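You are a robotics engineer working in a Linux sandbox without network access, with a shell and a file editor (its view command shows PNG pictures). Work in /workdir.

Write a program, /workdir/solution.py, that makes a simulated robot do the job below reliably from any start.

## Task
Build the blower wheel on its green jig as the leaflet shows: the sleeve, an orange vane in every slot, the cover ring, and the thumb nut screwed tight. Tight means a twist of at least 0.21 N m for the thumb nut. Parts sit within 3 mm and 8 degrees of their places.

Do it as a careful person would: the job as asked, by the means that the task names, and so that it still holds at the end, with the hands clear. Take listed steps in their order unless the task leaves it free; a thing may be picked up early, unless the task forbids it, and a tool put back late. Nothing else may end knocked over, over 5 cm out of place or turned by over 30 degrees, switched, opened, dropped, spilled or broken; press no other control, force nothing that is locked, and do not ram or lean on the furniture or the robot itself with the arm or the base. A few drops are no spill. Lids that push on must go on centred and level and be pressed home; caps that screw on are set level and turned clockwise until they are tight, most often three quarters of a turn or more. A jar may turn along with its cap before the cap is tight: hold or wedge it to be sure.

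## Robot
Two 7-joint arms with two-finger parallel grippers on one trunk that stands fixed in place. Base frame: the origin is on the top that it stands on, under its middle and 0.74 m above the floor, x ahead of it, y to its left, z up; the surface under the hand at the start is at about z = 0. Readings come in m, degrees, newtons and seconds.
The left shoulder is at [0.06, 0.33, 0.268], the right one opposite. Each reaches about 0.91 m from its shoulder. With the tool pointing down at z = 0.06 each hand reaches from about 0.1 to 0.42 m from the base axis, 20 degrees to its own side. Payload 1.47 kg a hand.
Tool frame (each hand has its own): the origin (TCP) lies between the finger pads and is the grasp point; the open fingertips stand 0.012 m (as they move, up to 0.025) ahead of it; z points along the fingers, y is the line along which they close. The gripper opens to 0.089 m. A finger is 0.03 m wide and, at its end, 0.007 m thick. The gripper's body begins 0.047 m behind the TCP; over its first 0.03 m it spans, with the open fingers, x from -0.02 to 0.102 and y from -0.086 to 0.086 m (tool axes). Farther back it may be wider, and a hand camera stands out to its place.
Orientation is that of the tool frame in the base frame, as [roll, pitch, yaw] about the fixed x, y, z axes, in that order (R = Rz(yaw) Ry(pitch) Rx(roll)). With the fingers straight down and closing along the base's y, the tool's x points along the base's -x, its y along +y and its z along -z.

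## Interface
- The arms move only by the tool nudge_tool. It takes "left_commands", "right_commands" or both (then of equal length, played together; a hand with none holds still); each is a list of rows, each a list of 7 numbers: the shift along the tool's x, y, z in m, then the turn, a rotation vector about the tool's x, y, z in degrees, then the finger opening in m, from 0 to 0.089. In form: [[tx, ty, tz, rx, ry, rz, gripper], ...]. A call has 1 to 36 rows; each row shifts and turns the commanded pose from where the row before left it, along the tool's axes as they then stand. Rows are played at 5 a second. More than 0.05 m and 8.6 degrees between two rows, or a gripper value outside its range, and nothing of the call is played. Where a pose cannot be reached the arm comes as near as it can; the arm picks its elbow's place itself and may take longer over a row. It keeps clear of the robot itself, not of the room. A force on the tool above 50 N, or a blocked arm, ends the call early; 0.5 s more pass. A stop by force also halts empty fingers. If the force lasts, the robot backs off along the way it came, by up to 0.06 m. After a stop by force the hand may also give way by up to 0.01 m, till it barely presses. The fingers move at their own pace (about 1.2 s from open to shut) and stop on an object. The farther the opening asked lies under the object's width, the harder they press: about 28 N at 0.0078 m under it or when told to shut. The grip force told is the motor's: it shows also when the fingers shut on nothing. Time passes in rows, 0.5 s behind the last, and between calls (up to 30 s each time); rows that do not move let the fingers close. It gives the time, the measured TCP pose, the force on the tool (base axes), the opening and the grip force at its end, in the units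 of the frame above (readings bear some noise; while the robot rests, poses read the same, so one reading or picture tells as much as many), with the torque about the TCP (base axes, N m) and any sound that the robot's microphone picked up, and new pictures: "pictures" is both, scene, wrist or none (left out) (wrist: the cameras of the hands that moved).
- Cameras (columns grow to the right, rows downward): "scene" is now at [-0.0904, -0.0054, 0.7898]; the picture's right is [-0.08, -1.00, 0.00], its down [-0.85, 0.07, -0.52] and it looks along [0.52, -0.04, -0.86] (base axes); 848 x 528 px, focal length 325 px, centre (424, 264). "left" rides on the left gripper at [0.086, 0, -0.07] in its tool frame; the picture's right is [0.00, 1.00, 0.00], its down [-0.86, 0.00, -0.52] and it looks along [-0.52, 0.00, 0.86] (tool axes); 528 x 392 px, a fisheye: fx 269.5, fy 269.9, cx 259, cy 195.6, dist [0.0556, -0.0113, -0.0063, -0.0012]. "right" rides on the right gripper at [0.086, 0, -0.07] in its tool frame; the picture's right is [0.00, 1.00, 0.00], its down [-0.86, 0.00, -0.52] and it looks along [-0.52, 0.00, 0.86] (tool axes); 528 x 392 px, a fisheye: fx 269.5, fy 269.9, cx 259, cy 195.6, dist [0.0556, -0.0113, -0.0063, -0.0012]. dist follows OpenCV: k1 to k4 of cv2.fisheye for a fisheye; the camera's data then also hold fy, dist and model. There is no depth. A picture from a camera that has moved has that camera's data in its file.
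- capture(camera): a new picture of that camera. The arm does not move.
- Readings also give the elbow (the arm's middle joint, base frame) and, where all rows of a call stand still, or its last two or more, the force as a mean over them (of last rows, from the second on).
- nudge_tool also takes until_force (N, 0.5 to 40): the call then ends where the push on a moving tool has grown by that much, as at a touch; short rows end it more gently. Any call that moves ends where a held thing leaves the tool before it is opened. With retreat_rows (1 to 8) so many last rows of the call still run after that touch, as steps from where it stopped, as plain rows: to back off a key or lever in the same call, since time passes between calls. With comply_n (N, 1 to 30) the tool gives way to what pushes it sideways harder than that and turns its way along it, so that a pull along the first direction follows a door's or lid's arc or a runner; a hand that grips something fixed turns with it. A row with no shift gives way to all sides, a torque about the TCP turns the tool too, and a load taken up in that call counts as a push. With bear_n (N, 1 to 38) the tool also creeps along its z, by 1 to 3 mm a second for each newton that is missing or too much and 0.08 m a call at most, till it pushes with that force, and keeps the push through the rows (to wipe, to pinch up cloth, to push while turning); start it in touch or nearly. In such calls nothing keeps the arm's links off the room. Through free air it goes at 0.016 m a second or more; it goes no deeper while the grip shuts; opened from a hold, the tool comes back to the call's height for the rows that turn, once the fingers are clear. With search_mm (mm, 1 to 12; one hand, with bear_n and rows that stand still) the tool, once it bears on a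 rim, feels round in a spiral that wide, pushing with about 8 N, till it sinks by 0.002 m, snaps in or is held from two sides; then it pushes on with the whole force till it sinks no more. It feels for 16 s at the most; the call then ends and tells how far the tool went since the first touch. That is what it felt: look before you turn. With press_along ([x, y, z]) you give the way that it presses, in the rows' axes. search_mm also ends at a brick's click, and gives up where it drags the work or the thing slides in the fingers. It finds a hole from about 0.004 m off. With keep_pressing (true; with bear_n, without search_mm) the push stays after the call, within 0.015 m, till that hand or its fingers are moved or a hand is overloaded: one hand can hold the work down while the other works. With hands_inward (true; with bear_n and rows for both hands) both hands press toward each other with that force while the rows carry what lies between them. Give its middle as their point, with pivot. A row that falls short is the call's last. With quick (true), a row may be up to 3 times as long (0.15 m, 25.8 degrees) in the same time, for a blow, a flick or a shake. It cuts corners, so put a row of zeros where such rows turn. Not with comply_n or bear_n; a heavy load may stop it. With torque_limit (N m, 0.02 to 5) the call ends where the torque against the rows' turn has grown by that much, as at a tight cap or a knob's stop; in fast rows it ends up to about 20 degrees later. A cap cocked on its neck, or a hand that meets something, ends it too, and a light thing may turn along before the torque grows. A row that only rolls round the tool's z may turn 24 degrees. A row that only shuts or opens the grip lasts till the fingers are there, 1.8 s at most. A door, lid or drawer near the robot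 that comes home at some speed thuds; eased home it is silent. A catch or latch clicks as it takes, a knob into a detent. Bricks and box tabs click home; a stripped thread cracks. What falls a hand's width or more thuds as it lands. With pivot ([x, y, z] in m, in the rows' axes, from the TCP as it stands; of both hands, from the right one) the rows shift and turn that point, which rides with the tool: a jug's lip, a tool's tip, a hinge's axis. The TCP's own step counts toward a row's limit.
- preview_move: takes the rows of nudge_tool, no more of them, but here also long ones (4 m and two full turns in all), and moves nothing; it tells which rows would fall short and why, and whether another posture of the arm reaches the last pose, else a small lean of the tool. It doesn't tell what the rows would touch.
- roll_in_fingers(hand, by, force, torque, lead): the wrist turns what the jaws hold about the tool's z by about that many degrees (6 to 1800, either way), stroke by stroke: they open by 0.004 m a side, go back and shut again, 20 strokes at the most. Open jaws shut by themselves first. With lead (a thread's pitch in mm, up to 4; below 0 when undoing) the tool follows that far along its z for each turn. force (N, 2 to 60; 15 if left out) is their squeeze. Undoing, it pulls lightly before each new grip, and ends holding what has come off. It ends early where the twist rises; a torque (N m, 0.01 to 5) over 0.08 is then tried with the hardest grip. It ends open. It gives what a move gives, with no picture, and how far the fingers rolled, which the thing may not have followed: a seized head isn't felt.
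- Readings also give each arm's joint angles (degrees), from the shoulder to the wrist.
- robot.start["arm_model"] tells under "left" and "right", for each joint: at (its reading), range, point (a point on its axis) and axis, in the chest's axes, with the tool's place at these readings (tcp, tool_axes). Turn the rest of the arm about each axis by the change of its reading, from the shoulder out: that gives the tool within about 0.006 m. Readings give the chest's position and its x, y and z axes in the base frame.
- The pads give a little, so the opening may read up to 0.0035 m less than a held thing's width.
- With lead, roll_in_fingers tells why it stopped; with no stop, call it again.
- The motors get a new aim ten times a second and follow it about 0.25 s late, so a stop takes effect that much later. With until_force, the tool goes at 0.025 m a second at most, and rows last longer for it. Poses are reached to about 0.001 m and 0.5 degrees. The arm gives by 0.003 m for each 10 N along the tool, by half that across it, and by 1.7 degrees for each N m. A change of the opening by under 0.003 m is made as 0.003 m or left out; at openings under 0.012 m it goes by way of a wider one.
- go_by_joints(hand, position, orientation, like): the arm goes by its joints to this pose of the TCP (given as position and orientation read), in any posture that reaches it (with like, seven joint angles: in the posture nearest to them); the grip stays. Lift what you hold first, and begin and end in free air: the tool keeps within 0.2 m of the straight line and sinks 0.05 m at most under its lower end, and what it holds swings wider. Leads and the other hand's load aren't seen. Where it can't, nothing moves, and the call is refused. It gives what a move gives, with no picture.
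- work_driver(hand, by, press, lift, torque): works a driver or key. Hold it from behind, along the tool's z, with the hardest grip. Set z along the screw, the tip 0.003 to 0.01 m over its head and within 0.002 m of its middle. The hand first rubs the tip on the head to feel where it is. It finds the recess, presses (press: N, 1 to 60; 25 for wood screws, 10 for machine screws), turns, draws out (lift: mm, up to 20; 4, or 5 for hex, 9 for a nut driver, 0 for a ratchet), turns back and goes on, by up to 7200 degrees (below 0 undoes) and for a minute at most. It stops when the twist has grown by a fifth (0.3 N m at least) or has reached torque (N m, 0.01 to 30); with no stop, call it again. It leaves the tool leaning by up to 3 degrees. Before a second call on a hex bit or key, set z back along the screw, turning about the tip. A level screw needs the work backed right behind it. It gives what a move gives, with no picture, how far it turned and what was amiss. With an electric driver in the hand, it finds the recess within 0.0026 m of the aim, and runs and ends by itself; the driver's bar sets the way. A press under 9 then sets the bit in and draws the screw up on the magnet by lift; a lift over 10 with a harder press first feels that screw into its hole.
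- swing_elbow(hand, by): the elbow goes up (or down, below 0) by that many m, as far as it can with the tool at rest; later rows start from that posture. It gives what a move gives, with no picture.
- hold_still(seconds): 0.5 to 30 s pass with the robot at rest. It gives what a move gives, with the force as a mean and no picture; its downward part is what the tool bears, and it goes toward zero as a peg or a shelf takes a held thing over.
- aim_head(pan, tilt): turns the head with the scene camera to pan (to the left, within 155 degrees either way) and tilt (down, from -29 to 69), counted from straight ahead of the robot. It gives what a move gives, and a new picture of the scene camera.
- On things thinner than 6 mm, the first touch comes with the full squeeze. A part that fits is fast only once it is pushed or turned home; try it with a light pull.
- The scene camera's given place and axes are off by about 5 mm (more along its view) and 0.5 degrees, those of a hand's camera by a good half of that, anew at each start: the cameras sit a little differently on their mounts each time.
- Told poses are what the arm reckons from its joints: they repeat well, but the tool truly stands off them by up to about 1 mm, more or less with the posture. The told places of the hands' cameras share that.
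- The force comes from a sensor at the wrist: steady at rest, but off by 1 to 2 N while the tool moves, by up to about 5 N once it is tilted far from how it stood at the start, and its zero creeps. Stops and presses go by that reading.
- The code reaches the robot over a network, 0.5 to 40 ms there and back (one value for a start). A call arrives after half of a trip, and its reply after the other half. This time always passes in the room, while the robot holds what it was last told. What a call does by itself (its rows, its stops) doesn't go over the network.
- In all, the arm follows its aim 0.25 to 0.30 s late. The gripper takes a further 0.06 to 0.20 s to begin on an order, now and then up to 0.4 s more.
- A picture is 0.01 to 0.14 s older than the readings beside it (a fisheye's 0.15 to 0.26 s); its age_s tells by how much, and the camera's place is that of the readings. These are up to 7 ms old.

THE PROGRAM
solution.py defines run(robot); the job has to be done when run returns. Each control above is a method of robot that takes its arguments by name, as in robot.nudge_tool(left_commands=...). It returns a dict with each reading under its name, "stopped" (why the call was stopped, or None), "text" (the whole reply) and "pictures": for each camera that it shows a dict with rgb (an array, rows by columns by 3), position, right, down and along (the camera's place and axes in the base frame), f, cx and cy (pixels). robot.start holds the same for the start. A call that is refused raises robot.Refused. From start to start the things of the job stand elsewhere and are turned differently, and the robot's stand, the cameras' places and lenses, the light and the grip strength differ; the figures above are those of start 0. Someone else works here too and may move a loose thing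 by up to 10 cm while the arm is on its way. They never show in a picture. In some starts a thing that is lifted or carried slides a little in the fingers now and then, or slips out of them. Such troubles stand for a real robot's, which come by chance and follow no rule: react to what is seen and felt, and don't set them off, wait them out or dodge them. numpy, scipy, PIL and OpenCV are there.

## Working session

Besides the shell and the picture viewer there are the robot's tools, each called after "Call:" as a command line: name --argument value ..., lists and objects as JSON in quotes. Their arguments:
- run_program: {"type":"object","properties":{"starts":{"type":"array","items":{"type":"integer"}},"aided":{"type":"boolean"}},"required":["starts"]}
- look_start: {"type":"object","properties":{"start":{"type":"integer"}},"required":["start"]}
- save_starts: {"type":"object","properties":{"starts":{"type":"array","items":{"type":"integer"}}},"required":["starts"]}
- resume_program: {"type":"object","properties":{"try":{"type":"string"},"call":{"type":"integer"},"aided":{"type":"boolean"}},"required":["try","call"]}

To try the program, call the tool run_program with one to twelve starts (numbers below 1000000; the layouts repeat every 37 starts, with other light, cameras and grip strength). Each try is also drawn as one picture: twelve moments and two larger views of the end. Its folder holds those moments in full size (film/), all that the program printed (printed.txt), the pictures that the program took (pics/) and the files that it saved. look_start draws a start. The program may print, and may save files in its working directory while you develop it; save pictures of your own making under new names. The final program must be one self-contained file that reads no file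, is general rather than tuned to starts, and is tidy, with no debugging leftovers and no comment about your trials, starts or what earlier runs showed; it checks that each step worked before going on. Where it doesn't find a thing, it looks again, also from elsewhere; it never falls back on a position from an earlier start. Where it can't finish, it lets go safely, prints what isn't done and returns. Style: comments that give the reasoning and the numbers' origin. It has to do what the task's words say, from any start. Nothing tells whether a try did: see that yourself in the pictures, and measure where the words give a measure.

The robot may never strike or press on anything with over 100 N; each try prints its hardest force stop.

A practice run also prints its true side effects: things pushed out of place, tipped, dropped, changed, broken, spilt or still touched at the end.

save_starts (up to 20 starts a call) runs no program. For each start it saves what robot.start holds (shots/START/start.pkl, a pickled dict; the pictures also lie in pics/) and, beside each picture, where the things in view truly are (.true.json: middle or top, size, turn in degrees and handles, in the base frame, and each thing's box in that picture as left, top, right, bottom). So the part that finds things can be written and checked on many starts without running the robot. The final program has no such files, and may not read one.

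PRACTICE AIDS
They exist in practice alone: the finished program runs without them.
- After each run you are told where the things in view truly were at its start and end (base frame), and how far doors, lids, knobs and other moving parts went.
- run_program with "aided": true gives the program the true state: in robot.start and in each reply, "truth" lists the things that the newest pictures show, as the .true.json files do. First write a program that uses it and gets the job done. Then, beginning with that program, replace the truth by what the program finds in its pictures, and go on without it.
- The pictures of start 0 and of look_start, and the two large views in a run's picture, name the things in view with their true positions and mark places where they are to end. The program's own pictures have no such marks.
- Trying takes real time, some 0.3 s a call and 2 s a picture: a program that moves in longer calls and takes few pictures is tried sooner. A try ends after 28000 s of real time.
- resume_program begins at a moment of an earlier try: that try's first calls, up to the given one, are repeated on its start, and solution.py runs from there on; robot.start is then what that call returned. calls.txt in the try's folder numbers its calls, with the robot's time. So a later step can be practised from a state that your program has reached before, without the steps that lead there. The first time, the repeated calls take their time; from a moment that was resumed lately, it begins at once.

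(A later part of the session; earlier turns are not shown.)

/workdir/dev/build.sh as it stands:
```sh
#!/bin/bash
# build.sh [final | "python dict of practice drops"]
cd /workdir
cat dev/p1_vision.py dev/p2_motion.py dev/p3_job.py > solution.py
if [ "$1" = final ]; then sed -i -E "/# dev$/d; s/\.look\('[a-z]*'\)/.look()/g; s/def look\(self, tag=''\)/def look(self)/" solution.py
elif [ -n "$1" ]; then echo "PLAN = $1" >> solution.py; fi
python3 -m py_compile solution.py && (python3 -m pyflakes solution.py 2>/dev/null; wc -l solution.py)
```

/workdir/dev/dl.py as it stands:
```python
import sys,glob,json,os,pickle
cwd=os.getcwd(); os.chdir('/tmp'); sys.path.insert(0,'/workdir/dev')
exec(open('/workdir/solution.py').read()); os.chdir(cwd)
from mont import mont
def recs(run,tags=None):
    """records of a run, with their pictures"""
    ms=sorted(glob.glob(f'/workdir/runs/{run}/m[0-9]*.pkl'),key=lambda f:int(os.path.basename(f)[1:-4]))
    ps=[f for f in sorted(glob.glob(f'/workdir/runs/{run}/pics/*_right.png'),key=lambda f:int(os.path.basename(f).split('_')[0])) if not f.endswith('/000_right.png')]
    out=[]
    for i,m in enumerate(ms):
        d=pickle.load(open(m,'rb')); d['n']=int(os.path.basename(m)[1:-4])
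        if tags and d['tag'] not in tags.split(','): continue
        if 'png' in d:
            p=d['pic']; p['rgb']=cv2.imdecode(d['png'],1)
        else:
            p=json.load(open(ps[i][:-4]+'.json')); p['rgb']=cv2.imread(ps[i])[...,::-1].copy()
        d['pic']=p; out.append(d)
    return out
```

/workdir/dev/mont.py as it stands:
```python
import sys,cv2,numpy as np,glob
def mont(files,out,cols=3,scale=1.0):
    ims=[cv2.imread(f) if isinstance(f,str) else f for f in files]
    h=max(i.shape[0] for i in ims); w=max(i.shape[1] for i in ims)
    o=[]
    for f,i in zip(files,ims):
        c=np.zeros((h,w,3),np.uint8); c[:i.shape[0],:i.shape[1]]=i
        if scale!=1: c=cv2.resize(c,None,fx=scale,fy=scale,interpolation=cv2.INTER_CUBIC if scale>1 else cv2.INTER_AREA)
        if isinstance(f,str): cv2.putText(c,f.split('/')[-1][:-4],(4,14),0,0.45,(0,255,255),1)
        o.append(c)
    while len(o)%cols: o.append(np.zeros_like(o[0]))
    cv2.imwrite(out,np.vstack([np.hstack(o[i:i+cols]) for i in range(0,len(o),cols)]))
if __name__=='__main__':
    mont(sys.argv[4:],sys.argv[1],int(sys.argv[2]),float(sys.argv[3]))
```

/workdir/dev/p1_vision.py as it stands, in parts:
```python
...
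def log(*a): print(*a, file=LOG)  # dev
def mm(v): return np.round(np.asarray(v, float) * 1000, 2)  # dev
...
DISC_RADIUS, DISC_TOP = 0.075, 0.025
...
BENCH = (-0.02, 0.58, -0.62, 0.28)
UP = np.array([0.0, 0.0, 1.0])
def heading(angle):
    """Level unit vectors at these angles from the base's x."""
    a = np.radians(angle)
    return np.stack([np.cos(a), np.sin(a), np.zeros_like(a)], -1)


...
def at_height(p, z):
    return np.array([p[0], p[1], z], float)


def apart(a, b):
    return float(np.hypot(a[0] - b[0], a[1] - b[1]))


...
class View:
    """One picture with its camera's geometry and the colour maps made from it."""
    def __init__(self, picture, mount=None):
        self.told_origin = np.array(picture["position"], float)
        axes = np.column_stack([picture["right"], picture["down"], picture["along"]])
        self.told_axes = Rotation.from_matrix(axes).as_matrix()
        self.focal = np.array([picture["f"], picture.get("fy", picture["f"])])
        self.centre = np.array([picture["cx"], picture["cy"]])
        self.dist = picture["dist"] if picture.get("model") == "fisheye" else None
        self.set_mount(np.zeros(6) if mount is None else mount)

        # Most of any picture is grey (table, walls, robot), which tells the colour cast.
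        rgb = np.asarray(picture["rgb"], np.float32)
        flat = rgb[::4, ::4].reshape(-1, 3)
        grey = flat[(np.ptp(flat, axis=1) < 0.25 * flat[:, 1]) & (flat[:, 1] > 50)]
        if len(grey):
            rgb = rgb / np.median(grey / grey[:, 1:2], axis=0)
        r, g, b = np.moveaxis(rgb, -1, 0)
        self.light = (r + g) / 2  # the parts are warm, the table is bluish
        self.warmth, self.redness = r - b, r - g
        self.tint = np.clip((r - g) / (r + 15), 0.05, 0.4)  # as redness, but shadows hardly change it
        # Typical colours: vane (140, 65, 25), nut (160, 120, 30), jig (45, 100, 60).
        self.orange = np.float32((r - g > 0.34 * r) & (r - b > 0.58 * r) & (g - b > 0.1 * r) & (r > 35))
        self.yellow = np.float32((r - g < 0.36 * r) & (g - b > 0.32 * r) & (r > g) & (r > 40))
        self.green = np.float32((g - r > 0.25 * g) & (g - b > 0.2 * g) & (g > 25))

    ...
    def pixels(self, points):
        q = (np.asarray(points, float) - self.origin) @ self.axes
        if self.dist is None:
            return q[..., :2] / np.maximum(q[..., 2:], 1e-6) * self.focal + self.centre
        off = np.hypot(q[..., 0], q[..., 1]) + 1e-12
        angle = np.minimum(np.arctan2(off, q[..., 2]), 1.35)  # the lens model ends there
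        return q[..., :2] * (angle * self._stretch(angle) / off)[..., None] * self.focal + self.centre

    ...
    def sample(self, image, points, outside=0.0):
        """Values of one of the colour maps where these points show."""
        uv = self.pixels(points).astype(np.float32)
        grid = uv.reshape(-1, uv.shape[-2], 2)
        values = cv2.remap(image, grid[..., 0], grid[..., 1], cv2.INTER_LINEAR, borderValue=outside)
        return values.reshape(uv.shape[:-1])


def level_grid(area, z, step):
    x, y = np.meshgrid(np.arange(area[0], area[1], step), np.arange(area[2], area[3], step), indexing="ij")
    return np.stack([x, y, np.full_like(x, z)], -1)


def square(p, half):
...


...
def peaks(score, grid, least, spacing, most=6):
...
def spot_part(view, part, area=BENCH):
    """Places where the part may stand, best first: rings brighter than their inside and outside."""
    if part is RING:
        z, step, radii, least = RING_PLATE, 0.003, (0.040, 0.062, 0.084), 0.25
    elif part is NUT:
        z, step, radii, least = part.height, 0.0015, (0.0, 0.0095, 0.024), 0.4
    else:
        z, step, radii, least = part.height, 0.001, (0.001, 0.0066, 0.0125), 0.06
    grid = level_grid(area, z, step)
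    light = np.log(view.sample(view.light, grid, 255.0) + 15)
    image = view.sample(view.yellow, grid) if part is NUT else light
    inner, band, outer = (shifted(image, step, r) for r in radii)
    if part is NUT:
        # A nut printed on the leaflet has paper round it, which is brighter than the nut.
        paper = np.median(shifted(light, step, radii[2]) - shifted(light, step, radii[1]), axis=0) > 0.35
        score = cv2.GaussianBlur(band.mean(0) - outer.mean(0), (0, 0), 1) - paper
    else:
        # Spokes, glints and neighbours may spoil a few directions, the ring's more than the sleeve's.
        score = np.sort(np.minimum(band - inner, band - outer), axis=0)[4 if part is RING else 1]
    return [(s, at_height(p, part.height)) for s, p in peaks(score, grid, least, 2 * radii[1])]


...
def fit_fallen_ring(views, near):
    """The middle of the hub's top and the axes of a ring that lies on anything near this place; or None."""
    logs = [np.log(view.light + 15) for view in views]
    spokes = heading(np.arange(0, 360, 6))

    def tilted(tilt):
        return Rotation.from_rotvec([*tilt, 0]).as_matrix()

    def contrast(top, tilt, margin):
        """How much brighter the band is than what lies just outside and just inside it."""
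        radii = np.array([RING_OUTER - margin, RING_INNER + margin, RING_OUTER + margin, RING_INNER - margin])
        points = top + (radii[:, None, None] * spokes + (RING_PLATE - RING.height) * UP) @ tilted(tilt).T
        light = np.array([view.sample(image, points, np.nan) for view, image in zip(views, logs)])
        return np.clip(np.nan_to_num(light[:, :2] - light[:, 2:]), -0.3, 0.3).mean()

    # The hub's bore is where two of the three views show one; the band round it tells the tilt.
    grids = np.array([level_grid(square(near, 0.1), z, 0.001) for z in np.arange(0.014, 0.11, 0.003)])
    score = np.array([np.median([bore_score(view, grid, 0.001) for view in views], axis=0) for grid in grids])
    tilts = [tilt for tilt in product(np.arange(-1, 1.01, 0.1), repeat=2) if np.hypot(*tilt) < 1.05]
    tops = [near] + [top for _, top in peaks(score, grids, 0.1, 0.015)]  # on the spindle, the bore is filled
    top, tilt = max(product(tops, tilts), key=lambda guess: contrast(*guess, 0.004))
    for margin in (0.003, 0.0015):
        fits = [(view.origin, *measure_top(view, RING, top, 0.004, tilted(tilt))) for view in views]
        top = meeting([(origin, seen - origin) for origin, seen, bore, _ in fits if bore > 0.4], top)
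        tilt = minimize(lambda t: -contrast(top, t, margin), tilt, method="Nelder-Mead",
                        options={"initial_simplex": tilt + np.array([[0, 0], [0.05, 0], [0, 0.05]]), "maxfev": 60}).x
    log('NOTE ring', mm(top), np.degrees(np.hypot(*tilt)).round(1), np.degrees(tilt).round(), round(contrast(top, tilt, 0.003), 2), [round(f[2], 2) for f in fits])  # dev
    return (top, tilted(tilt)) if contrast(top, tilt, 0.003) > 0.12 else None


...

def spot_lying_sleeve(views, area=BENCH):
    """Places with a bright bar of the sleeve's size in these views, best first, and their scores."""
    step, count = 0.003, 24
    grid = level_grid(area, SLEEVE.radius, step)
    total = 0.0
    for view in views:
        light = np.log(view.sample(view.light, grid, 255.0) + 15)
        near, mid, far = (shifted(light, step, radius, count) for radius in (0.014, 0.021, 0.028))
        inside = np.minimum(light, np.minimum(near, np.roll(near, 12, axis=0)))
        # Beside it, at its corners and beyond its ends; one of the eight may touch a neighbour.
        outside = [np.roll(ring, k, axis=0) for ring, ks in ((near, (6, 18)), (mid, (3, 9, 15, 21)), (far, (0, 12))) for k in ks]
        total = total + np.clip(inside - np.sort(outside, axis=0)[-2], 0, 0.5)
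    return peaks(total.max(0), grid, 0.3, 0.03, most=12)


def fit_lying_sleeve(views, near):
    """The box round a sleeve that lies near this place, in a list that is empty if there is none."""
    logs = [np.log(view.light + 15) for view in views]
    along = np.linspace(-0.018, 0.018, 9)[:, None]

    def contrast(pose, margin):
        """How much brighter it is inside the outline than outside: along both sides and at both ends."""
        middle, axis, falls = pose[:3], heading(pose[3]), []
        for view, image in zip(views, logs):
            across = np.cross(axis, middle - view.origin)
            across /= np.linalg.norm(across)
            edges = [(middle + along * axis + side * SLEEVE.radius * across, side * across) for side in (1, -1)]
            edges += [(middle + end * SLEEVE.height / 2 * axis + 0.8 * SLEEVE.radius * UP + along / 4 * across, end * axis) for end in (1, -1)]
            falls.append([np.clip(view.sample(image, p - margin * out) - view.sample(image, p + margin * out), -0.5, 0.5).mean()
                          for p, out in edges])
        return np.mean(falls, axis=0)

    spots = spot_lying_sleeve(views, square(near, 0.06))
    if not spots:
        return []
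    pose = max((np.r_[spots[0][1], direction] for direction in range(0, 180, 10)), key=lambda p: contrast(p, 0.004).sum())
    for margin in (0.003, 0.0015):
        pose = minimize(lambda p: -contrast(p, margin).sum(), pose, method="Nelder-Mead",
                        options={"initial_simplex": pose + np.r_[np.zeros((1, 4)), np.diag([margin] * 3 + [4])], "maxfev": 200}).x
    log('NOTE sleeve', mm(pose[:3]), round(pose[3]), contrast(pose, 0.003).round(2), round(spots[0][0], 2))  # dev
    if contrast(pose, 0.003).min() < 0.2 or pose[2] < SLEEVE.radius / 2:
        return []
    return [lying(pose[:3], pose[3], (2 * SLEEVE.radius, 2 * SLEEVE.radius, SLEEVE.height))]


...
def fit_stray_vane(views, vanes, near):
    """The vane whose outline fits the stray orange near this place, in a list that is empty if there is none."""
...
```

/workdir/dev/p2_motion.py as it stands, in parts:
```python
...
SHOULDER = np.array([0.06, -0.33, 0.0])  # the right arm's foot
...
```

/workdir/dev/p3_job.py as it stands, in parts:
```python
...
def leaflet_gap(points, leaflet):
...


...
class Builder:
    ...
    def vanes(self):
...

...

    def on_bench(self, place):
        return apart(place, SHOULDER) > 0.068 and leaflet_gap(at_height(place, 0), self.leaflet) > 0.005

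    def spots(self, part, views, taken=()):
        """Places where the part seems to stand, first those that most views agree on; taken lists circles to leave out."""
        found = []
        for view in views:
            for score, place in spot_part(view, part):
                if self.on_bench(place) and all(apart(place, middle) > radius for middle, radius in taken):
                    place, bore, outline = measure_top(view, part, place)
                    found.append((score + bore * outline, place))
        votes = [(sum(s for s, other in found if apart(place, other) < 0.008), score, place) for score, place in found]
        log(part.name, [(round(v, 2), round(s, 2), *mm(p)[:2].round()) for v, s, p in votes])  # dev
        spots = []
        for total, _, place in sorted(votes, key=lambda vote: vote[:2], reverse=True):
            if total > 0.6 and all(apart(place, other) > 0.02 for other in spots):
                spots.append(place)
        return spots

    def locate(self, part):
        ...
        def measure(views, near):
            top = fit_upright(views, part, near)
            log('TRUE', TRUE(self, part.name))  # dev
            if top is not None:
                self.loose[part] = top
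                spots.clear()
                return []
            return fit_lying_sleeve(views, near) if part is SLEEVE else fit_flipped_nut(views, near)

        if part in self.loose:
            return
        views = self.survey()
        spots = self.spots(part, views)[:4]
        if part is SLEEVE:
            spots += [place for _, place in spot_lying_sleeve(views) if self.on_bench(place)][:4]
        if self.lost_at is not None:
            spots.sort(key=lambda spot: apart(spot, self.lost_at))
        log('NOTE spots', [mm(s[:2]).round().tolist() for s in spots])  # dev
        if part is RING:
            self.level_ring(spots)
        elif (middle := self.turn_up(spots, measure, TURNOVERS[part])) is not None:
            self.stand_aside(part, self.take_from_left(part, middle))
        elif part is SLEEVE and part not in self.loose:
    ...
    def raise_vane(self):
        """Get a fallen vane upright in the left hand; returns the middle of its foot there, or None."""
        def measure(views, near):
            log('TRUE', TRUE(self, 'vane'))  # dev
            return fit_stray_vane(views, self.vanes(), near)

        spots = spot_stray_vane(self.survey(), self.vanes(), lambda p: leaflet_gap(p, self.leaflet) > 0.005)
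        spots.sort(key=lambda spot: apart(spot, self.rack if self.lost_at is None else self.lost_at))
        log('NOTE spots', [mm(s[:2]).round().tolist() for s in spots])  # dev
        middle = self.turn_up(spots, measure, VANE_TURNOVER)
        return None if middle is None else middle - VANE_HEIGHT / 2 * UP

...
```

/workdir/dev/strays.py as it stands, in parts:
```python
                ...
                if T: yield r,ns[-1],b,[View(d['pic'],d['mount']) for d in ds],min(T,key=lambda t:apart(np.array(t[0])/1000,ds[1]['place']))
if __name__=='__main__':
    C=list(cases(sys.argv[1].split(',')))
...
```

View /tmp/m.png

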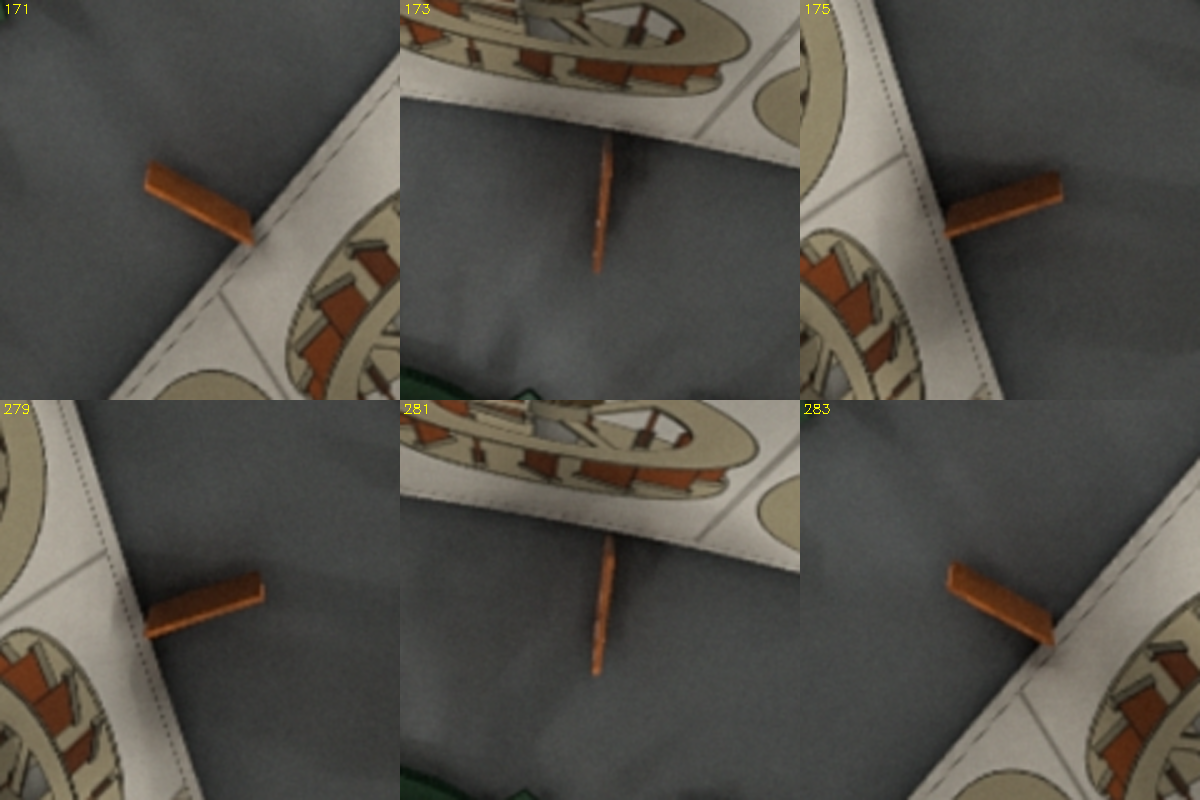

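```bash
cd /workdir && python3 - <<'E'
import sys; sys.path.insert(0,'/workdir/dev')
from dl import *
ims=[]
for run in ('036_start4','036_start28'):
  ds=recs(run,'survey')[3:6]
  grid=level_grid((-0.1,0.65,-0.8,0.4),0.005,0.002)[::-1,::-1]
  best=np.argmin([np.linalg.norm(grid-View(d['pic'],d['mount']).origin,axis=-1) for d in ds],axis=0)
  im=np.zeros(grid.shape,np.uint8)
  for i,d in enumerate(ds):
    v=View(d['pic'],d['mount']); c=np.stack([v.sample(np.float32(d['pic']['rgb'][...,k]),grid) for k in (2,1,0)],-1)
    im[best==i]=np.clip(c*1.3,0,255)[best==i]
  im=cv2.resize(im,None,fx=1.3,fy=1.3); ims.append(im)
mont(ims,'/tmp/m.png',1)
E
```

```text
(no output)
```

View /tmp/m.png

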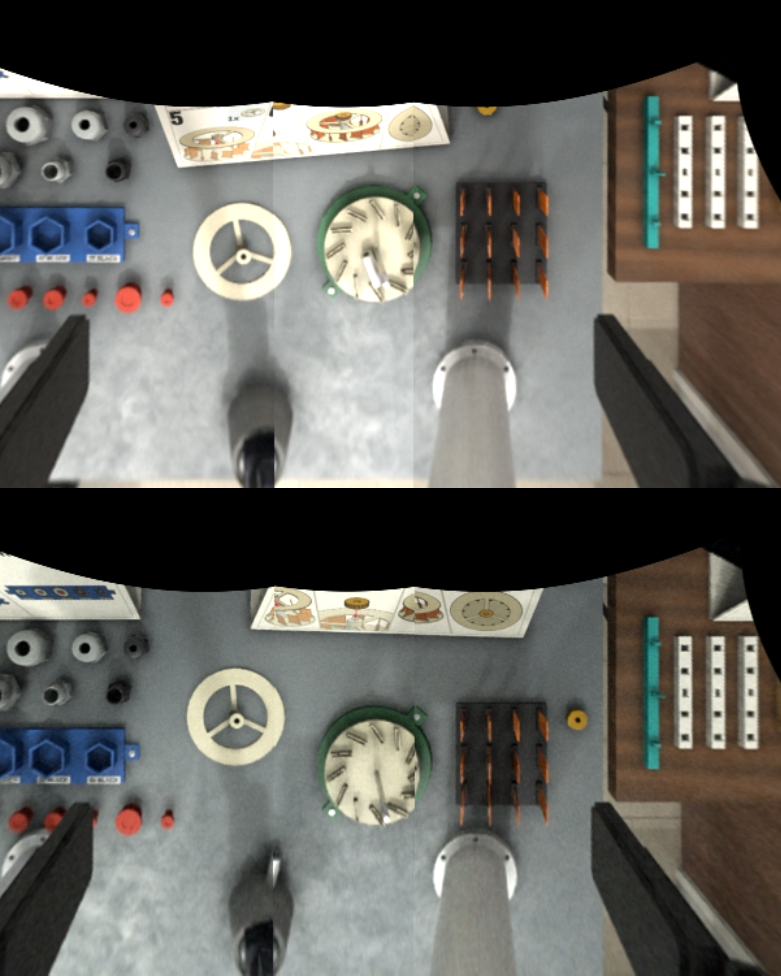

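```bash
cd /workdir && sed -E 's/ +/ /g; s/F=.*op=[^ ]*//' runs/036_start28/log.txt | grep -v -E "^(NOTE upright|TRUE|sleeve)" | awk '/look round/&&!a{a=1} a' | head -34 | cut -c1-170; echo; sed -E 's/ +/ /g; s/F=.*op=[^ ]*//' runs/036_start5/log.txt | grep -v -E "^(NOTE upright|TRUE|sleeve)" | awk '/NOTE spots/&&!a{a=1} a' | grep -v look | head -30 | cut -c1-170
```

```text
 38 look round
 39 t=82 p=[ 64. -20.8 164.5] y=89 l=0 e=[ 0. -0.8 -0.5]  q7=-107.6 
 40 look round
 41 t=83 p=[ 64.1 -20.9 164.4] y=-26 l=0 e=[ 0.1 -0.9 -0.6]  q7=-107.7 
 42 look round
NOTE sleeve [ 75.96 -20.29 -3.82] 169 [0.42 0.17 0.17 0.26] 0.5
 43 t=88 p=[ 95.7 -208.3 165.1] y=-60 l=0 e=[-211.6 -233.9 0.1]  q7=-111.8 
TROUBLE a move was cut short (the arm fell short)
 44 t=89 p=[ 95.7 -208.3 165.2] y=212 l=0 e=[0. 0. 0.1]  q7=-111.7 
 45 t=89 p=[ 95.7 -208.3 165.2] y=212 l=0 e=[0. 0. 0.1]  q7=-111.7 
 46 t=97 p=[ 348.8 -461. 250.3] y=0 l=0 e=[-1.2 -1. 0.3]  q7=3.6 
 47 t=98 p=[ 348.8 -461. 250.3] y=0 l=0 e=[-1.2 -1. 0.3]  q7=3.6 
 48 look survey
 49 t=101 p=[ 349.5 -250.4 249.9] y=0 l=0 e=[-0.5 -0.4 -0.1]  q7=29.2 
 50 look survey
 51 t=104 p=[350. -30.8 248.9] y=0 l=0 e=[ 0. -0.8 -1.1]  q7=47.4 
 52 look survey
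NOTE spots [[61.0, -17.0], [307.0, 14.0], [205.0, 238.0], [58.0, 271.0], [382.0, -602.0]]
 53 t=109 p=[ 61.2 -17.7 166. ] y=-25 l=0 e=[ 0.2 -0.7 1. ]  q7=105.8 
 54 look round
 55 t=113 p=[ 60.9 -17.3 164.7] y=90 l=0 e=[-0.1 -0.3 -0.3]  q7=23.3 
 56 look round
 57 t=114 p=[ 60.9 -17.2 164.8] y=205 l=0 e=[-0.1 -0.2 -0.2]  q7=23.4 
 58 look round
NOTE sleeve [ 8.19 37.09 13.02] -1 [0.05 0.29 0.19 0. ] 0.99
 59 t=115 p=[ 60.9 -17.2 164.8] y=169 l=0 e=[-246.4 -31.3 -0.2]  q7=23.4 
TROUBLE a move was cut short (the arm fell short)
 60 t=116 p=[ 60.9 -17.2 164.8] y=65 l=0 e=[0. 0. 0.]  q7=23.4 
 61 t=116 p=[ 60.9 -17.2 164.8] y=65 l=0 e=[ 0. 0. -0.2]  q7=23.4 
 62 t=120 p=[350.1 29.5 249.4] y=0 l=0 e=[ 0.1 -0.5 -0.6]  q7=51.4 
 63 look survey
 64 t=123 p=[ 349.1 -190. 249.3] y=0 l=0 e=[-0.9 0. -0.7]  q7=37.9 
 65 look survey
 66 t=126 p=[ 349.3 -400.4 249.8] y=0 l=0 e=[-0.7 -0.4 -0.2]  q7=14.4 

NOTE spots [[49.0, -221.0], [302.0, 55.0], [55.0, 271.0], [415.0, 271.0], [274.0, -596.0]]
 37 t=81 p=[ 38.2 -111.3 165.9] y=211 l=0 e=[ 0.3 -0.2 0.9]  q7=-112.9 
 39 t=86 p=[ 38.1 -111. 165.6] y=96 l=0 e=[0.2 0.1 0.6]  q7=-18.6 
 41 t=91 p=[ 37.9 -110.8 164.8] y=-19 l=0 e=[-0. 0.3 -0.2]  q7=76.7 
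NOTE sleeve [ 45.82 -278.22 6.04] 16 [ 0.5 0.1 -0.01 -0.04] 1.5
 43 t=95 p=[302.5 54.9 165.3] y=-57 l=0 e=[0.4 0. 0.3]  q7=95.3 
 45 t=100 p=[302. 54.8 164.8] y=58 l=0 e=[-0.1 -0. -0.2]  q7=-4.6 
 47 t=106 p=[302.1 55. 164.6] y=173 l=0 e=[-0. 0.2 -0.4]  q7=-118.1 
NOTE sleeve [337.98 106. 10.21] 117 [0.33 0.24 0.1 0.03] 1.49
 49 t=108 p=[175.1 201.2 164.8] y=205 l=0 e=[120.1 -69.8 -0.2]  q7=-128.9 
TROUBLE a move was cut short (the arm fell short)
 50 t=109 p=[175.5 200.7 164.8] y=192 l=0 e=[ 0.4 -0.5 0. ]  q7=-128.9 
 51 t=110 p=[175.5 200.8 164.8] y=192 l=0 e=[ 0.4 -0.4 -0.2]  q7=-128.9 
 52 t=112 p=[175.7 200.8 165.2] y=0 l=0 e=[-174.3 230.8 -84.8]  q7=-116.6 
TROUBLE a move was cut short (the arm fell short)
 53 t=113 p=[175.6 200.8 165.2] y=193 l=-0 e=[-0.1 0. 0. ]  q7=-116.6 
 54 t=114 p=[175.7 200.8 165.2] y=193 l=-0 e=[0. 0. 0.]  q7=-116.6 
 55 t=115 p=[175.6 200.8 165.2] y=0 l=0 e=[-174.4 170.8 -84.8]  q7=-116.6 
TROUBLE a move was cut short (the arm fell short)
 56 t=116 p=[175.6 200.8 165.2] y=193 l=-0 e=[0. 0. 0.]  q7=-116.6 
 57 t=116 p=[175.6 200.8 165.2] y=193 l=-0 e=[0. 0. 0.]  q7=-116.6 
 58 t=118 p=[175.5 200.7 165.1] y=0 l=0 e=[-174.5 110.7 -84.9]  q7=-117.0 
TROUBLE a move was cut short (the arm fell short)
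 59 t=119 p=[175.6 200.8 165.1] y=192 l=0 e=[0.1 0.1 0. ]  q7=-117.0 
 60 t=119 p=[175.6 200.7 165.1] y=192 l=0 e=[0.1 0. 0. ]  q7=-117.0 
 61 t=121 p=[175.6 200.7 165.1] y=0 l=0 e=[-174.4 230.7 -84.9]  q7=-117.0 
TROUBLE a move was cut short (the arm fell short)
 62 t=122 p=[175.6 200.7 165.1] y=192 l=0 e=[0. 0. 0.]  q7=-117.0 
 63 t=122 p=[175.6 200.8 165.1] y=192 l=0 e=[0. 0.1 0. ]  q7=-117.0 
 64 t=124 p=[175.6 200.7 165.1] y=0 l=0 e=[-174.4 170.7 -84.9]  q7=-117.0 
```

```bash
cd /workdir && cat > /tmp/sl.py <<'E'
import sys; sys.path.insert(0,'/workdir/dev')
from dl import *
import dl
def sets(tag,name='sleeve',runs=None):
    for f in sorted(glob.glob('/workdir/runs/0[3-9]*')):
        run=os.path.basename(f)
        if run[:3]<'033' or (runs and run[:3] not in runs): continue
        ds=recs(run,tag); seen=[]
        for i in range(0,len(ds)-2,3):
            g=ds[i:i+3]
            t=[t for d in g for t in (d['truth'] or []) if name in t['name'] and 60<t['tilt']<120]
            if not t or g[0]['disc'] is None: continue
            c=np.array(t[0]['centre'])
            if tag=='round' and apart(c,g[1]['place'])>0.12: continue
            if any(np.linalg.norm(c-s)<0.003 for s in seen): continue
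            seen.append(c); yield run,g,t[0]
if __name__=='__main__':
    S={tag:list(sets(tag)) for tag in('survey','round')}; pickle.dump(S,open('/tmp/sleeves.pkl','wb'))
    ims=[]
    for run,g,t in S['survey']:
        c=np.array(t['centre']); d=min(g,key=lambda d:apart(d['place'],c)); v=View(d['pic'],d['mount'])
        u,w=v.pixels(c).astype(int)
        im=cv2.copyMakeBorder(d['pic']['rgb'][...,::-1],100,100,100,100,0)[w+60:w+140,u+60:u+140]
        im=cv2.resize(im,None,fx=2.5,fy=2.5,interpolation=cv2.INTER_CUBIC); cv2.putText(im,run,(3,13),0,0.45,(0,255,255),1); ims.append(im)
        dp=d['disc']+0.03*heading(np.arange(0,360,30))
        print(run,mm(c),'sleeve',v.sample(v.light,c[None]+.008*UP),v.sample(v.warmth,c[None]+.008*UP),'disc',np.median(v.sample(v.light,dp)).round(),np.median(v.sample(v.warmth,dp)).round())
    mont(ims,'/tmp/m.png',6); print(len(S['round']))
E
python3 /tmp/sl.py
```

```text
033_start26 [ 383. -247.    8.] sleeve [152.4534] [6.9705] disc 166.0 29.0
033_start26 [ 390. -243.    8.] sleeve [154.397] [9.3478] disc 178.0 32.0
033_start29 [176.  92.   8.] sleeve [259.1129] [10.882] disc 208.0 41.0
033_start30 [408. -33.   8.] sleeve [152.1635] [6.6101] disc 156.0 31.0
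033_start31 [ 411. -410.    8.] sleeve [146.8894] [6.7006] disc 179.0 31.0
033_start31 [ 414. -476.    8.] sleeve [156.376] [4.0724] disc 183.0 32.0
033_start31 [ 428. -302.    8.] sleeve [161.2114] [7.2432] disc 167.0 31.0
033_start31 [ 433. -305.    8.] sleeve [150.4917] [6.8271] disc 168.0 30.0
033_start32 [ 433. -384.    8.] sleeve [196.625] [7.7266] disc 226.0 38.0
036_start0 [346. -46.   8.] sleeve [182.8594] [3.6597] disc 201.0 32.0
036_start28 [ 69. -20.   8.] sleeve [160.4885] [2.265] disc 174.0 28.0
036_start33 [ 430. -147.    8.] sleeve [160.5747] [7.0979] disc 165.0 29.0
036_start34 [201. -20.   8.] sleeve [258.6377] [1.7622] disc 211.0 42.0
036_start35 [ 422. -127.    8.] sleeve [164.5102] [5.979] disc 193.0 34.0
036_start36 [ 432. -284.    8.] sleeve [147.3554] [6.0614] disc 177.0 33.0
036_start4 [ 254. -168.   33.] sleeve [246.9434] [-0.7582] disc 200.0 33.0
036_start5 [  57. -218.    8.] sleeve [232.3494] [8.3479] disc 183.0 31.0
036_start6 [ 229. -101.    8.] sleeve [257.7371] [-1.8817] disc 208.0 38.0
20
```

View /tmp/m.png

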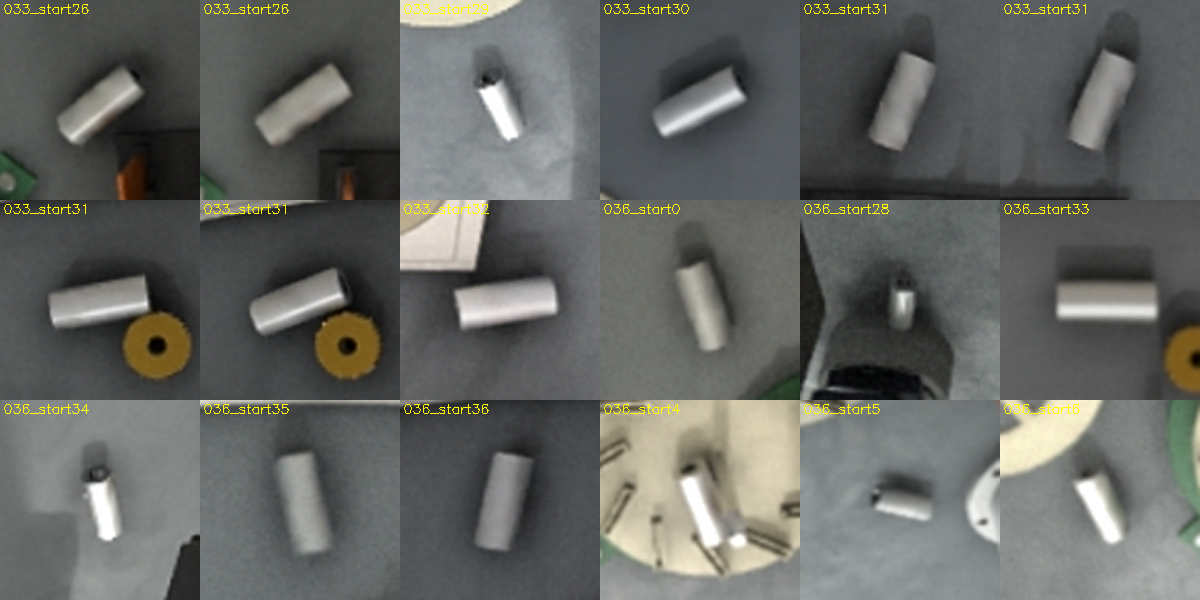

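```bash
cd /workdir && cat > /tmp/ed.py <<'E'
class F:
    def __init__(s,p): s.p='/workdir/dev/'+p; s.s=open(s.p).read()
    def sub(s,a,b,n=1):
        assert s.s.count(a)>=1 and (n is None or s.s.count(a)==n),(a,s.s.count(a)); s.s=s.s.replace(a,b); return s
    def cut(s,a,b,new):
        i=s.s.index(a); j=s.s.index(b,i); s.s=s.s[:i]+new+s.s[j:]; return s
    def save(s): open(s.p,'w').write(s.s)
E
python3 - <<'E'
import sys; sys.path.insert(0,'/tmp')
from ed import F
f=F('p1_vision.py')
f.sub('''        # Typical colours: vane''','''        # The steel sleeve is grey; this map dims the beige disc and ring to about the table's level.
        self.steel = self.light * np.float32(np.interp((r - b) / (self.light + 15), (0.06, 0.13), (1.0, 0.45)))
        # Typical colours: vane''')
f.sub('''def spot_lying_sleeve(views, area=BENCH):
    """Places with a bright bar of the sleeve's size in these views, best first, and their scores."""''','''def spot_lying_sleeve(views, free, area=BENCH):
    """Places with a bright grey bar of the sleeve's size, best first; free(points) tells where it can be."""''')
f.sub('''        light = np.log(view.sample(view.light, grid, 255.0) + 15)
        near, mid, far''','''        light = np.log(view.sample(view.steel, grid, 255.0) + 15)
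        near, mid, far''')
f.sub("    return peaks(total.max(0), grid, 0.3, 0.03, most=12)","    return [place for _, place in peaks(total.max(0) * free(grid), grid, 0.3, 0.02, most=3)]")
f.sub('def fit_lying_sleeve(views, near):','def fit_lying_sleeve(views, near, free):')
f.sub('''    logs = [np.log(view.light + 15) for view in views]
    along = np.linspace(-0.018''','''    logs = [np.log(view.steel + 15) for view in views]
    along = np.linspace(-0.018''')
f.cut('''    spots = spot_lying_sleeve(views, square(near, 0.06))''','''    for margin in (0.003, 0.0015):
        pose = minimize''','''    # It lies on the table, or higher up on the rack or the disc.
    sight = np.mean([view.origin for view in views], axis=0)
    poses = [np.r_[spot + (sight - spot) * rise / (sight[2] - spot[2]), direction]
             for spot in spot_lying_sleeve(views, free, square(near, 0.07)) for rise in (0, 0.012, DISC_TOP) for direction in range(0, 180, 10)]
    if not poses:
        return []
    pose = max(poses, key=lambda p: contrast(p, 0.004).sum())
''')
f.sub(", contrast(pose, 0.003).round(2), round(spots[0][0], 2))  # dev",", contrast(pose, 0.003).round(2))  # dev")
f.save()
f=F('p3_job.py')
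f.cut('    def on_bench(self, place):','    def spots(','''    def on_bench(self, points):
        """Whether these places belong to this kit: the table ends 0.355 m right of the jig, the next kit begins 0.31 m left of it."""
        points = points * [1, 1, 0]
        return ((np.linalg.norm(points - SHOULDER, axis=-1) > 0.068) & (leaflet_gap(points, self.leaflet) > 0.005)
                & (abs(points[..., 1] - self.disc[1] + 0.03) < 0.325))

''')
f.sub("fit_lying_sleeve(views, near) if","fit_lying_sleeve(views, near, self.on_bench) if")
f.sub("[place for _, place in spot_lying_sleeve(views) if self.on_bench(place)][:4]","spot_lying_sleeve(views, self.on_bench)")
f.sub("self.vanes(), lambda p: leaflet_gap(p, self.leaflet) > 0.005)","self.vanes(), self.on_bench)")
f.save()
E
dev/build.sh; cat > /tmp/t.py <<'E'
import sys; sys.path.insert(0,'/workdir/dev')
from dl import *
import dl; out=[]; dl.log=lambda *a: out.append(' '.join(map(str,a)))
S=pickle.load(open('/tmp/sleeves.pkl','rb'))
for tag in S:
  for run,g,t in S[tag]:
    b=Builder.__new__(Builder); b.disc,b.leaflet=g[0]['disc'],g[0]['leaflet']; c=np.array(t['centre'])
    views=[View(d['pic'],d['mount']) for d in g]
    if tag=='survey': print(run,mm(c),[round(apart(s,c)*1000) for s in spot_lying_sleeve(views,b.on_bench)])
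    else:
        out.clear(); r=fit_lying_sleeve(views,c+[.01,.01,0],b.on_bench); print(run,mm(c),bool(r),out)
E
python3 /tmp/t.py | sed -E 's/ +/ /g'
```

```text
1741 solution.py
033_start26 [ 383. -247. 8.] [4, 499, 295]
033_start26 [ 390. -243. 8.] [5, 330, 224]
033_start29 [176. 92. 8.] [6, 280, 184]
033_start30 [408. -33. 8.] [3, 427, 462]
033_start31 [ 411. -410. 8.] [4, 207, 163]
033_start31 [ 414. -476. 8.] [2, 378, 267]
033_start31 [ 428. -302. 8.] [1, 214, 233]
033_start31 [ 433. -305. 8.] [3, 263, 283]
033_start32 [ 433. -384. 8.] [8, 629, 203]
036_start0 [346. -46. 8.] [2, 469, 489]
036_start28 [ 69. -20. 8.] [5, 110, 670]
036_start33 [ 430. -147. 8.] [4, 356, 376]
036_start34 [201. -20. 8.] [6, 472, 493]
036_start35 [ 422. -127. 8.] [1, 467, 383]
036_start36 [ 432. -284. 8.] [4, 231, 250]
036_start4 [ 254. -168. 33.] [346, 40, 31]
036_start5 [ 57. -218. 8.] [9, 286, 579]
036_start6 [ 229. -101. 8.] [6, 490, 512]
033_start26 [ 383. -247. 8.] True ['NOTE sleeve [ 383.37 -246.45 8.12] 124 [0.41 0.49 0.5 0.49]']
033_start26 [ 390. -242. 8.] True ['NOTE sleeve [ 390.39 -242.01 8. ] 126 [0.35 0.5 0.49 0.5 ]']
033_start29 [176. 92. 8.] True ['NOTE sleeve [176.53 92.61 8.01] 20 [0.39 0.44 0.5 0.48]']
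033_start30 [408. -33. 8.] True ['NOTE sleeve [408.79 -32.98 9.61] 112 [0.5 0.48 0.48 0.46]']
033_start31 [ 411. -410. 8.] True ['NOTE sleeve [ 411.03 -409.13 9.08] 160 [0.45 0.5 0.5 0.5 ]']
033_start31 [ 414. -476. 8.] True ['NOTE sleeve [ 414.97 -475.44 8.12] 158 [0.49 0.48 0.5 0.49]']
033_start31 [ 428. -302. 8.] True ['NOTE sleeve [ 428.64 -301.61 8.5 ] 100 [0.5 0.5 0.5 0.5]']
033_start31 [ 432. -303. 8.] True ['NOTE sleeve [ 433.41 -303.52 8.6 ] 106 [0.5 0.5 0.5 0.5]']
033_start32 [ 433. -384. 8.] True ['NOTE sleeve [ 433.9 -384.95 8.97] 102 [0.5 0.5 0.5 0.5]']
033_start32 [145. -66. 8.] True ['NOTE sleeve [146.25 -66.19 8.32] 28 [0.48 0.48 0.5 0.48]']
036_start0 [346. -46. 8.] True ['NOTE sleeve [345.03 -46.76 7.65] 14 [0.42 0.46 0.5 0.48]']
036_start28 [ 69. -20. 8.] False ['NOTE sleeve [ 67.82 -20.93 11.42] 169 [0.45 0.16 0.11 0.26]']
036_start33 [ 430. -147. 8.] True ['NOTE sleeve [ 430.17 -148.01 9.6 ] 90 [0.5 0.5 0.49 0.5 ]']
036_start34 [201. -20. 8.] True ['NOTE sleeve [201.03 -20.21 8.21] 20 [0.44 0.43 0.49 0.48]']
036_start35 [ 422. -127. 8.] True ['NOTE sleeve [ 421.9 -127.69 8.03] 11 [0.47 0.47 0.49 0.49]']
036_start36 [ 432. -284. 8.] True ['NOTE sleeve [ 432.17 -284.31 9.37] 165 [0.46 0.5 0.5 0.5 ]']
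036_start36 [371. -61. 8.] True ['NOTE sleeve [371.6 -60.87 8.59] 131 [0.46 0.48 0.48 0.47]']
036_start4 [ 254. -168. 33.] True ['NOTE sleeve [ 252.64 -166.95 34.08] 21 [0.47 0.41 0.47 0.49]']
036_start5 [ 57. -218. 8.] True ['NOTE sleeve [ 57.4 -217.79 8.63] 68 [0.48 0.47 0.49 0.46]']
036_start6 [ 229. -101. 8.] True ['NOTE sleeve [ 228.52 -101.86 8.3 ] 21 [0.48 0.46 0.5 0.47]']
```

```bash
cd /workdir && cat > /tmp/vs.py <<'E'
import sys; sys.path.insert(0,'/workdir/dev')
from dl import *
out=[]
for f in sorted(glob.glob('/workdir/runs/0[2-9]*')):
    run=os.path.basename(f)
    if run[:3]<'023': continue
    try: ds=recs(run,'round')
    except Exception as e: continue
    seen=[]; i=0
    while i<len(ds)-2:
        g=ds[i:i+3]
        if max(apart(d['place'],g[0]['place']) for d in g)>0.01 or g[2]['n']-g[0]['n']>10: i+=1; continue
        i+=3
        ts={tuple(t['centre']):t for d in g for t in (d.get('truth') or []) if 'vane' in t['name'] and t['tilt']>8 and apart(t['centre'],g[0]['place'])<0.06}
        if not ts or 'racked' not in g[0]: continue
        t=list(ts.values())[0]; c=np.array(t['centre'])
        if sum(np.linalg.norm(c-s)<0.003 for s in seen)>1: continue
        seen.append(c); out.append((run,g,t))
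pickle.dump(out,open('/tmp/vanes.pkl','wb')); print(len(out))
E
python3 /tmp/vs.py; cat > /tmp/tv.py <<'E'
import sys; sys.path.insert(0,'/workdir/dev')
from dl import *
import dl; from multiprocessing import Pool
def job(a):
    run,g,t=a; out=[]; dl.log=lambda *a: out.append(a)
    b=Builder.__new__(Builder); b.__dict__.update({k:g[0][k] for k in 'disc leaflet rack racked filled turn'.split()}); c=np.array(t['centre'])
    views=[View(d['pic'],d['mount']) for d in g]
    rng=np.random.default_rng(g[0]['n']); near=at_height(c+rng.uniform(-.01,.01,3),0.015)
    r=fit_stray_vane(views,b.vanes(),near)
    e=np.linalg.norm(r[0].middle-c)*1000 if r else 99
    return e,f"{run}:{g[0]['n']} {mm(c)} tilt {t['tilt']} e={e:.1f} {out[-1][5:] if out else ''}"
res=Pool(8).map(job,pickle.load(open('/tmp/vanes.pkl','rb')))
print(np.round(sorted(e for e,_ in res),1))
for e,s in res:
    if e>2.2: print(s)
E
nproc; time python3 /tmp/tv.py | sed -E 's/ +/ /g; s/array//g; s/np.float..//g'
```

```text
45
2
[ 0.2 0.4 0.4 0.5 0.5 0.5 0.7 0.7 0.7 0.7 0.7 0.7 0.8 0.8 0.8 0.8 0.9 0.9 0.9 0.9 1. 1. 1. 1. 1.2 1.2 1.3 1.3 1.3 1.4 1.8 1.9 2.2 2.7 3. 3.4 3.9 4.4 13.4
 34.3 35. 35.8 99. 99. 99. ]
029_start24:304 [ 449. -361. 13.] tilt 90 e=3.0 (([-0.14, -0.99, -0.02]), (0.98), (0.95), [145, 50, 158])
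029_start24:319 [189. -78. 13.] tilt 90 e=2.7 (([ 0.46, 0.89, -0. ]), (0.98), (0.88), [134, 108, 125])
029_start24:334 [189. -79. 13.] tilt 90 e=3.4 (([ 0.45, 0.89, -0.01]), (0.98), (0.9), [122, 126, 123])
030_start24:384 [ 289. -249. 38.] tilt 90 e=3.9 (([-0.19, -0.98, -0. ]), (0.83), (0.82), [19, 46, 115])
030_start24:602 [ 279. -246. 38.] tilt 90 e=4.4 (([-0.15, -0.99, 0.07]), (0.89), (0.89), [49, 47, 128])
033_start32:419 [ 225. -204. 46.] tilt 180 e=99.0 
036_start27:171 [ 454. -251. 13.] tilt 90 e=13.4 (([-0.1 , 0.76, 0.65]), (0.67), (0.86), [154, 20, 146])
036_start27:279 [ 454. -251. 13.] tilt 90 e=2.2 (([ 0.1 , -0.99, 0. ]), (0.99), (0.95), [144, 57, 151])
036_start34:321 [ 323. -184. 46.] tilt 65 e=35.8 (([-0.03, -0.04, 1. ]), (0.62), (0.93), [208, 115, 184])
036_start34:347 [ 326. -181. 44.] tilt 73 e=35.0 (([-0.02, -0.01, 1. ]), (0.81), (0.97), [182, 238, 227])
036_start34:359 [ 326. -181. 44.] tilt 73 e=34.3 (([-0.02, 0.01, 1. ]), (0.83), (0.97), [234, 211, 179])
036_start36:487 [ 246. -225. 46.] tilt 180 e=99.0 
036_start36:523 [ 246. -225. 46.] tilt 180 e=99.0 
real	0m23.651s
user	0m45.857s
sys	0m0.651s
```

```bash
cd /workdir && grep -B5 "left the tool" runs/036_start36/log.txt | sed -E 's/ +/ /g; s/e=\[.*op=/op=/; s/q7=[^ ]*//; s/: the held.*//' | cut -c1-140; grep -h "^   grip" runs/036_*/log.txt | sort | awk '{print int($2)}' | sort -n | uniq -c | tr '\n' ';'; echo; grep -H -E "NOTE (spokes|ring|rolled the)" runs/036_*/log.txt | sed -E 's/runs.036_start//; s/.log.txt:NOTE//; s/ +/ /g; s/the twist at the wrist rose to the torque asked for/ok/' | cut -c1-110
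```

```text
 129 t=303 p=[ 304.3 -225.6 165.2] y=-26 l=0 op=0.0121  
 130 t=306 p=[ 289. -314.2 83.8] y=0 l=0 op=0.024  
 131 t=308 p=[ 290.3 -314.2 58. ] y=0 l=0 op=0.024  
 132 t=310 p=[ 290.4 -313.8 58. ] y=0 l=0 op=0.002  
 133 t=311 p=[ 290.2 -313.8 70.8] y=0 l=0 op=0.002  
 134 t=312 p=[ 289.4 -313.8 163.2] y=5 l=0 op=0.0  stopped in row 4 (right hand)
--
 296 t=684 p=[ 225.3 -146.1 165. ] y=4 l=-0 op=0.0121  
 297 t=688 p=[ 345.9 -352.2 84.1] y=0 l=0 op=0.024  
 298 t=689 p=[ 346.2 -351.7 58.7] y=0 l=0 op=0.024  
 299 t=691 p=[ 346.2 -351.6 58.7] y=0 l=0 op=0.002  
 300 t=692 p=[ 346.6 -351.9 70.7] y=0 l=0 op=0.002  
 301 t=693 p=[ 345.7 -352.1 165. ] y=35 l=0 op=0.0  stopped in row 4 (right hand)
--
 346 t=824 p=[386.4 -61.7 48.1] y=-3 l=-15 op=0.0381  
 347 t=829 p=[385.8 -61.2 27.7] y=-3 l=-15 op=0.0381  stopped in row 23 (right hand): the force on the tool changed by as much as was asked;
NOTE pinch ready ax 0 lean -15 roll 0 op 38.0 short 0.55 rise 0.0
 348 t=830 p=[385.8 -60.6 28.1] y=-4 l=-15 op=0.026  
 349 t=832 p=[384.7 -60.8 42.7] y=-4 l=-15 op=0.026  
 350 t=833 p=[384.2 -60.2 165.5] y=180 l=-15 op=0.0  stopped in row 6 (right hand)
--
 422 t=999 p=[ 224.4 -203.8 164.7] y=65 l=0 op=0.0121  
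 423 t=1003 p=[ 345.3 -428.2 83.2] y=0 l=0 op=0.024  
 424 t=1005 p=[ 346.1 -427.8 58.1] y=0 l=0 op=0.024  
 425 t=1006 p=[ 346.1 -427.6 58. ] y=0 l=0 op=0.002  
 426 t=1008 p=[ 346. -427.6 70.6] y=0 l=0 op=0.002  
 427 t=1011 p=[ 285.2 -254.8 164.7] y=95 l=0 op=0.0  stopped in row 15 (right hand)
      5 20;      6 21;      3 22;     18 27;     18 28;
0 ring [196.02 63.69 17.01] 0.4 [0. 0.] 0.29 [0.98, 1.0, 0.85]
0 ring [223.27 20.27 32.79] 13.2 [-13. -1.] 0.29 [0.93, 1.0, 0.9]
0 spokes 0.4 [([225.0, -124.0, 76.0], 30.0, 0)]
0 rolled ok 1077.0 0.32
2 ring [246.15 -26.52 21.32] 2.0 [-2. -0.] 0.29 [1.0, 1.0, 1.0]
2 ring [303.16 -7.8 17.08] 0.3 [ 0. -0.] 0.29 [0.95, 1.0, 1.0]
2 spokes -0.2 [([276.0, -175.0, 76.0], 30.0, 0)]
2 rolled ok 29.0 0.25
3 ring [ 224.05 -175.88 83.63] 0.4 [0. 0.] 0.29 [0.0, 0.0, 0.52]
3 spokes -0.4 [([225.0, -176.0, 76.0], -91.0, 0)]
3 rolled ok 1077.0 0.32
33 ring [ 275.66 -175.53 67.12] 5.6 [-3. 5.] 0.05 [0.47, 0.7, 0.62]
33 ring [325.85 -72.64 54.08] 32.4 [-31. 10.] 0.25 [0.6, 1.0, 0.88]
33 ring [309.43 13.44 17.16] 0.4 [0. 0.] 0.29 [0.88, 0.87, 0.73]
33 ring [359.81 85.01 16.76] 0.6 [-0. -1.] 0.29 [0.77, 0.78, 0.85]
33 spokes 0.8 [([275.0, -175.0, 76.0], 151.0, 0)]
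33 rolled ok 1077.0 0.32
34 ring [376.65 6. 17.41] 1.1 [-1. -0.] 0.29 [1.0, 1.0, 1.0]
34 ring [ 348.06 -106.11 49.79] 27.0 [-13. 23.] 0.24 [0.82, 1.0, 0.85]
36 ring [237.81 25.78 16.86] 0.7 [-0. 1.] 0.29 [0.93, 1.0, 0.88]
36 ring [236.99 26.25 16.47] 0.6 [-1. 0.] 0.29 [0.98, 0.95, 0.77]
36 spokes -0.2 [([275.0, -175.0, 76.0], 150.0, 0)]
36 rolled ok 1076.0 0.32
6 ring [304.43 42.26 16.93] 0.8 [ 0. -1.] 0.29 [0.9, 0.93, 0.75]
6 ring [ 354.42 -103.14 32.6 ] 13.5 [-11. 8.] 0.29 [0.87, 1.0, 0.98]
6 ring [315.23 -73.16 20.61] 3.6 [-4. 1.] 0.29 [0.97, 0.98, 0.78]
6 spokes -1.3 [([275.0, -225.0, 76.0], 27.0, 0)]
6 rolled ok 1077.0 0.32
```

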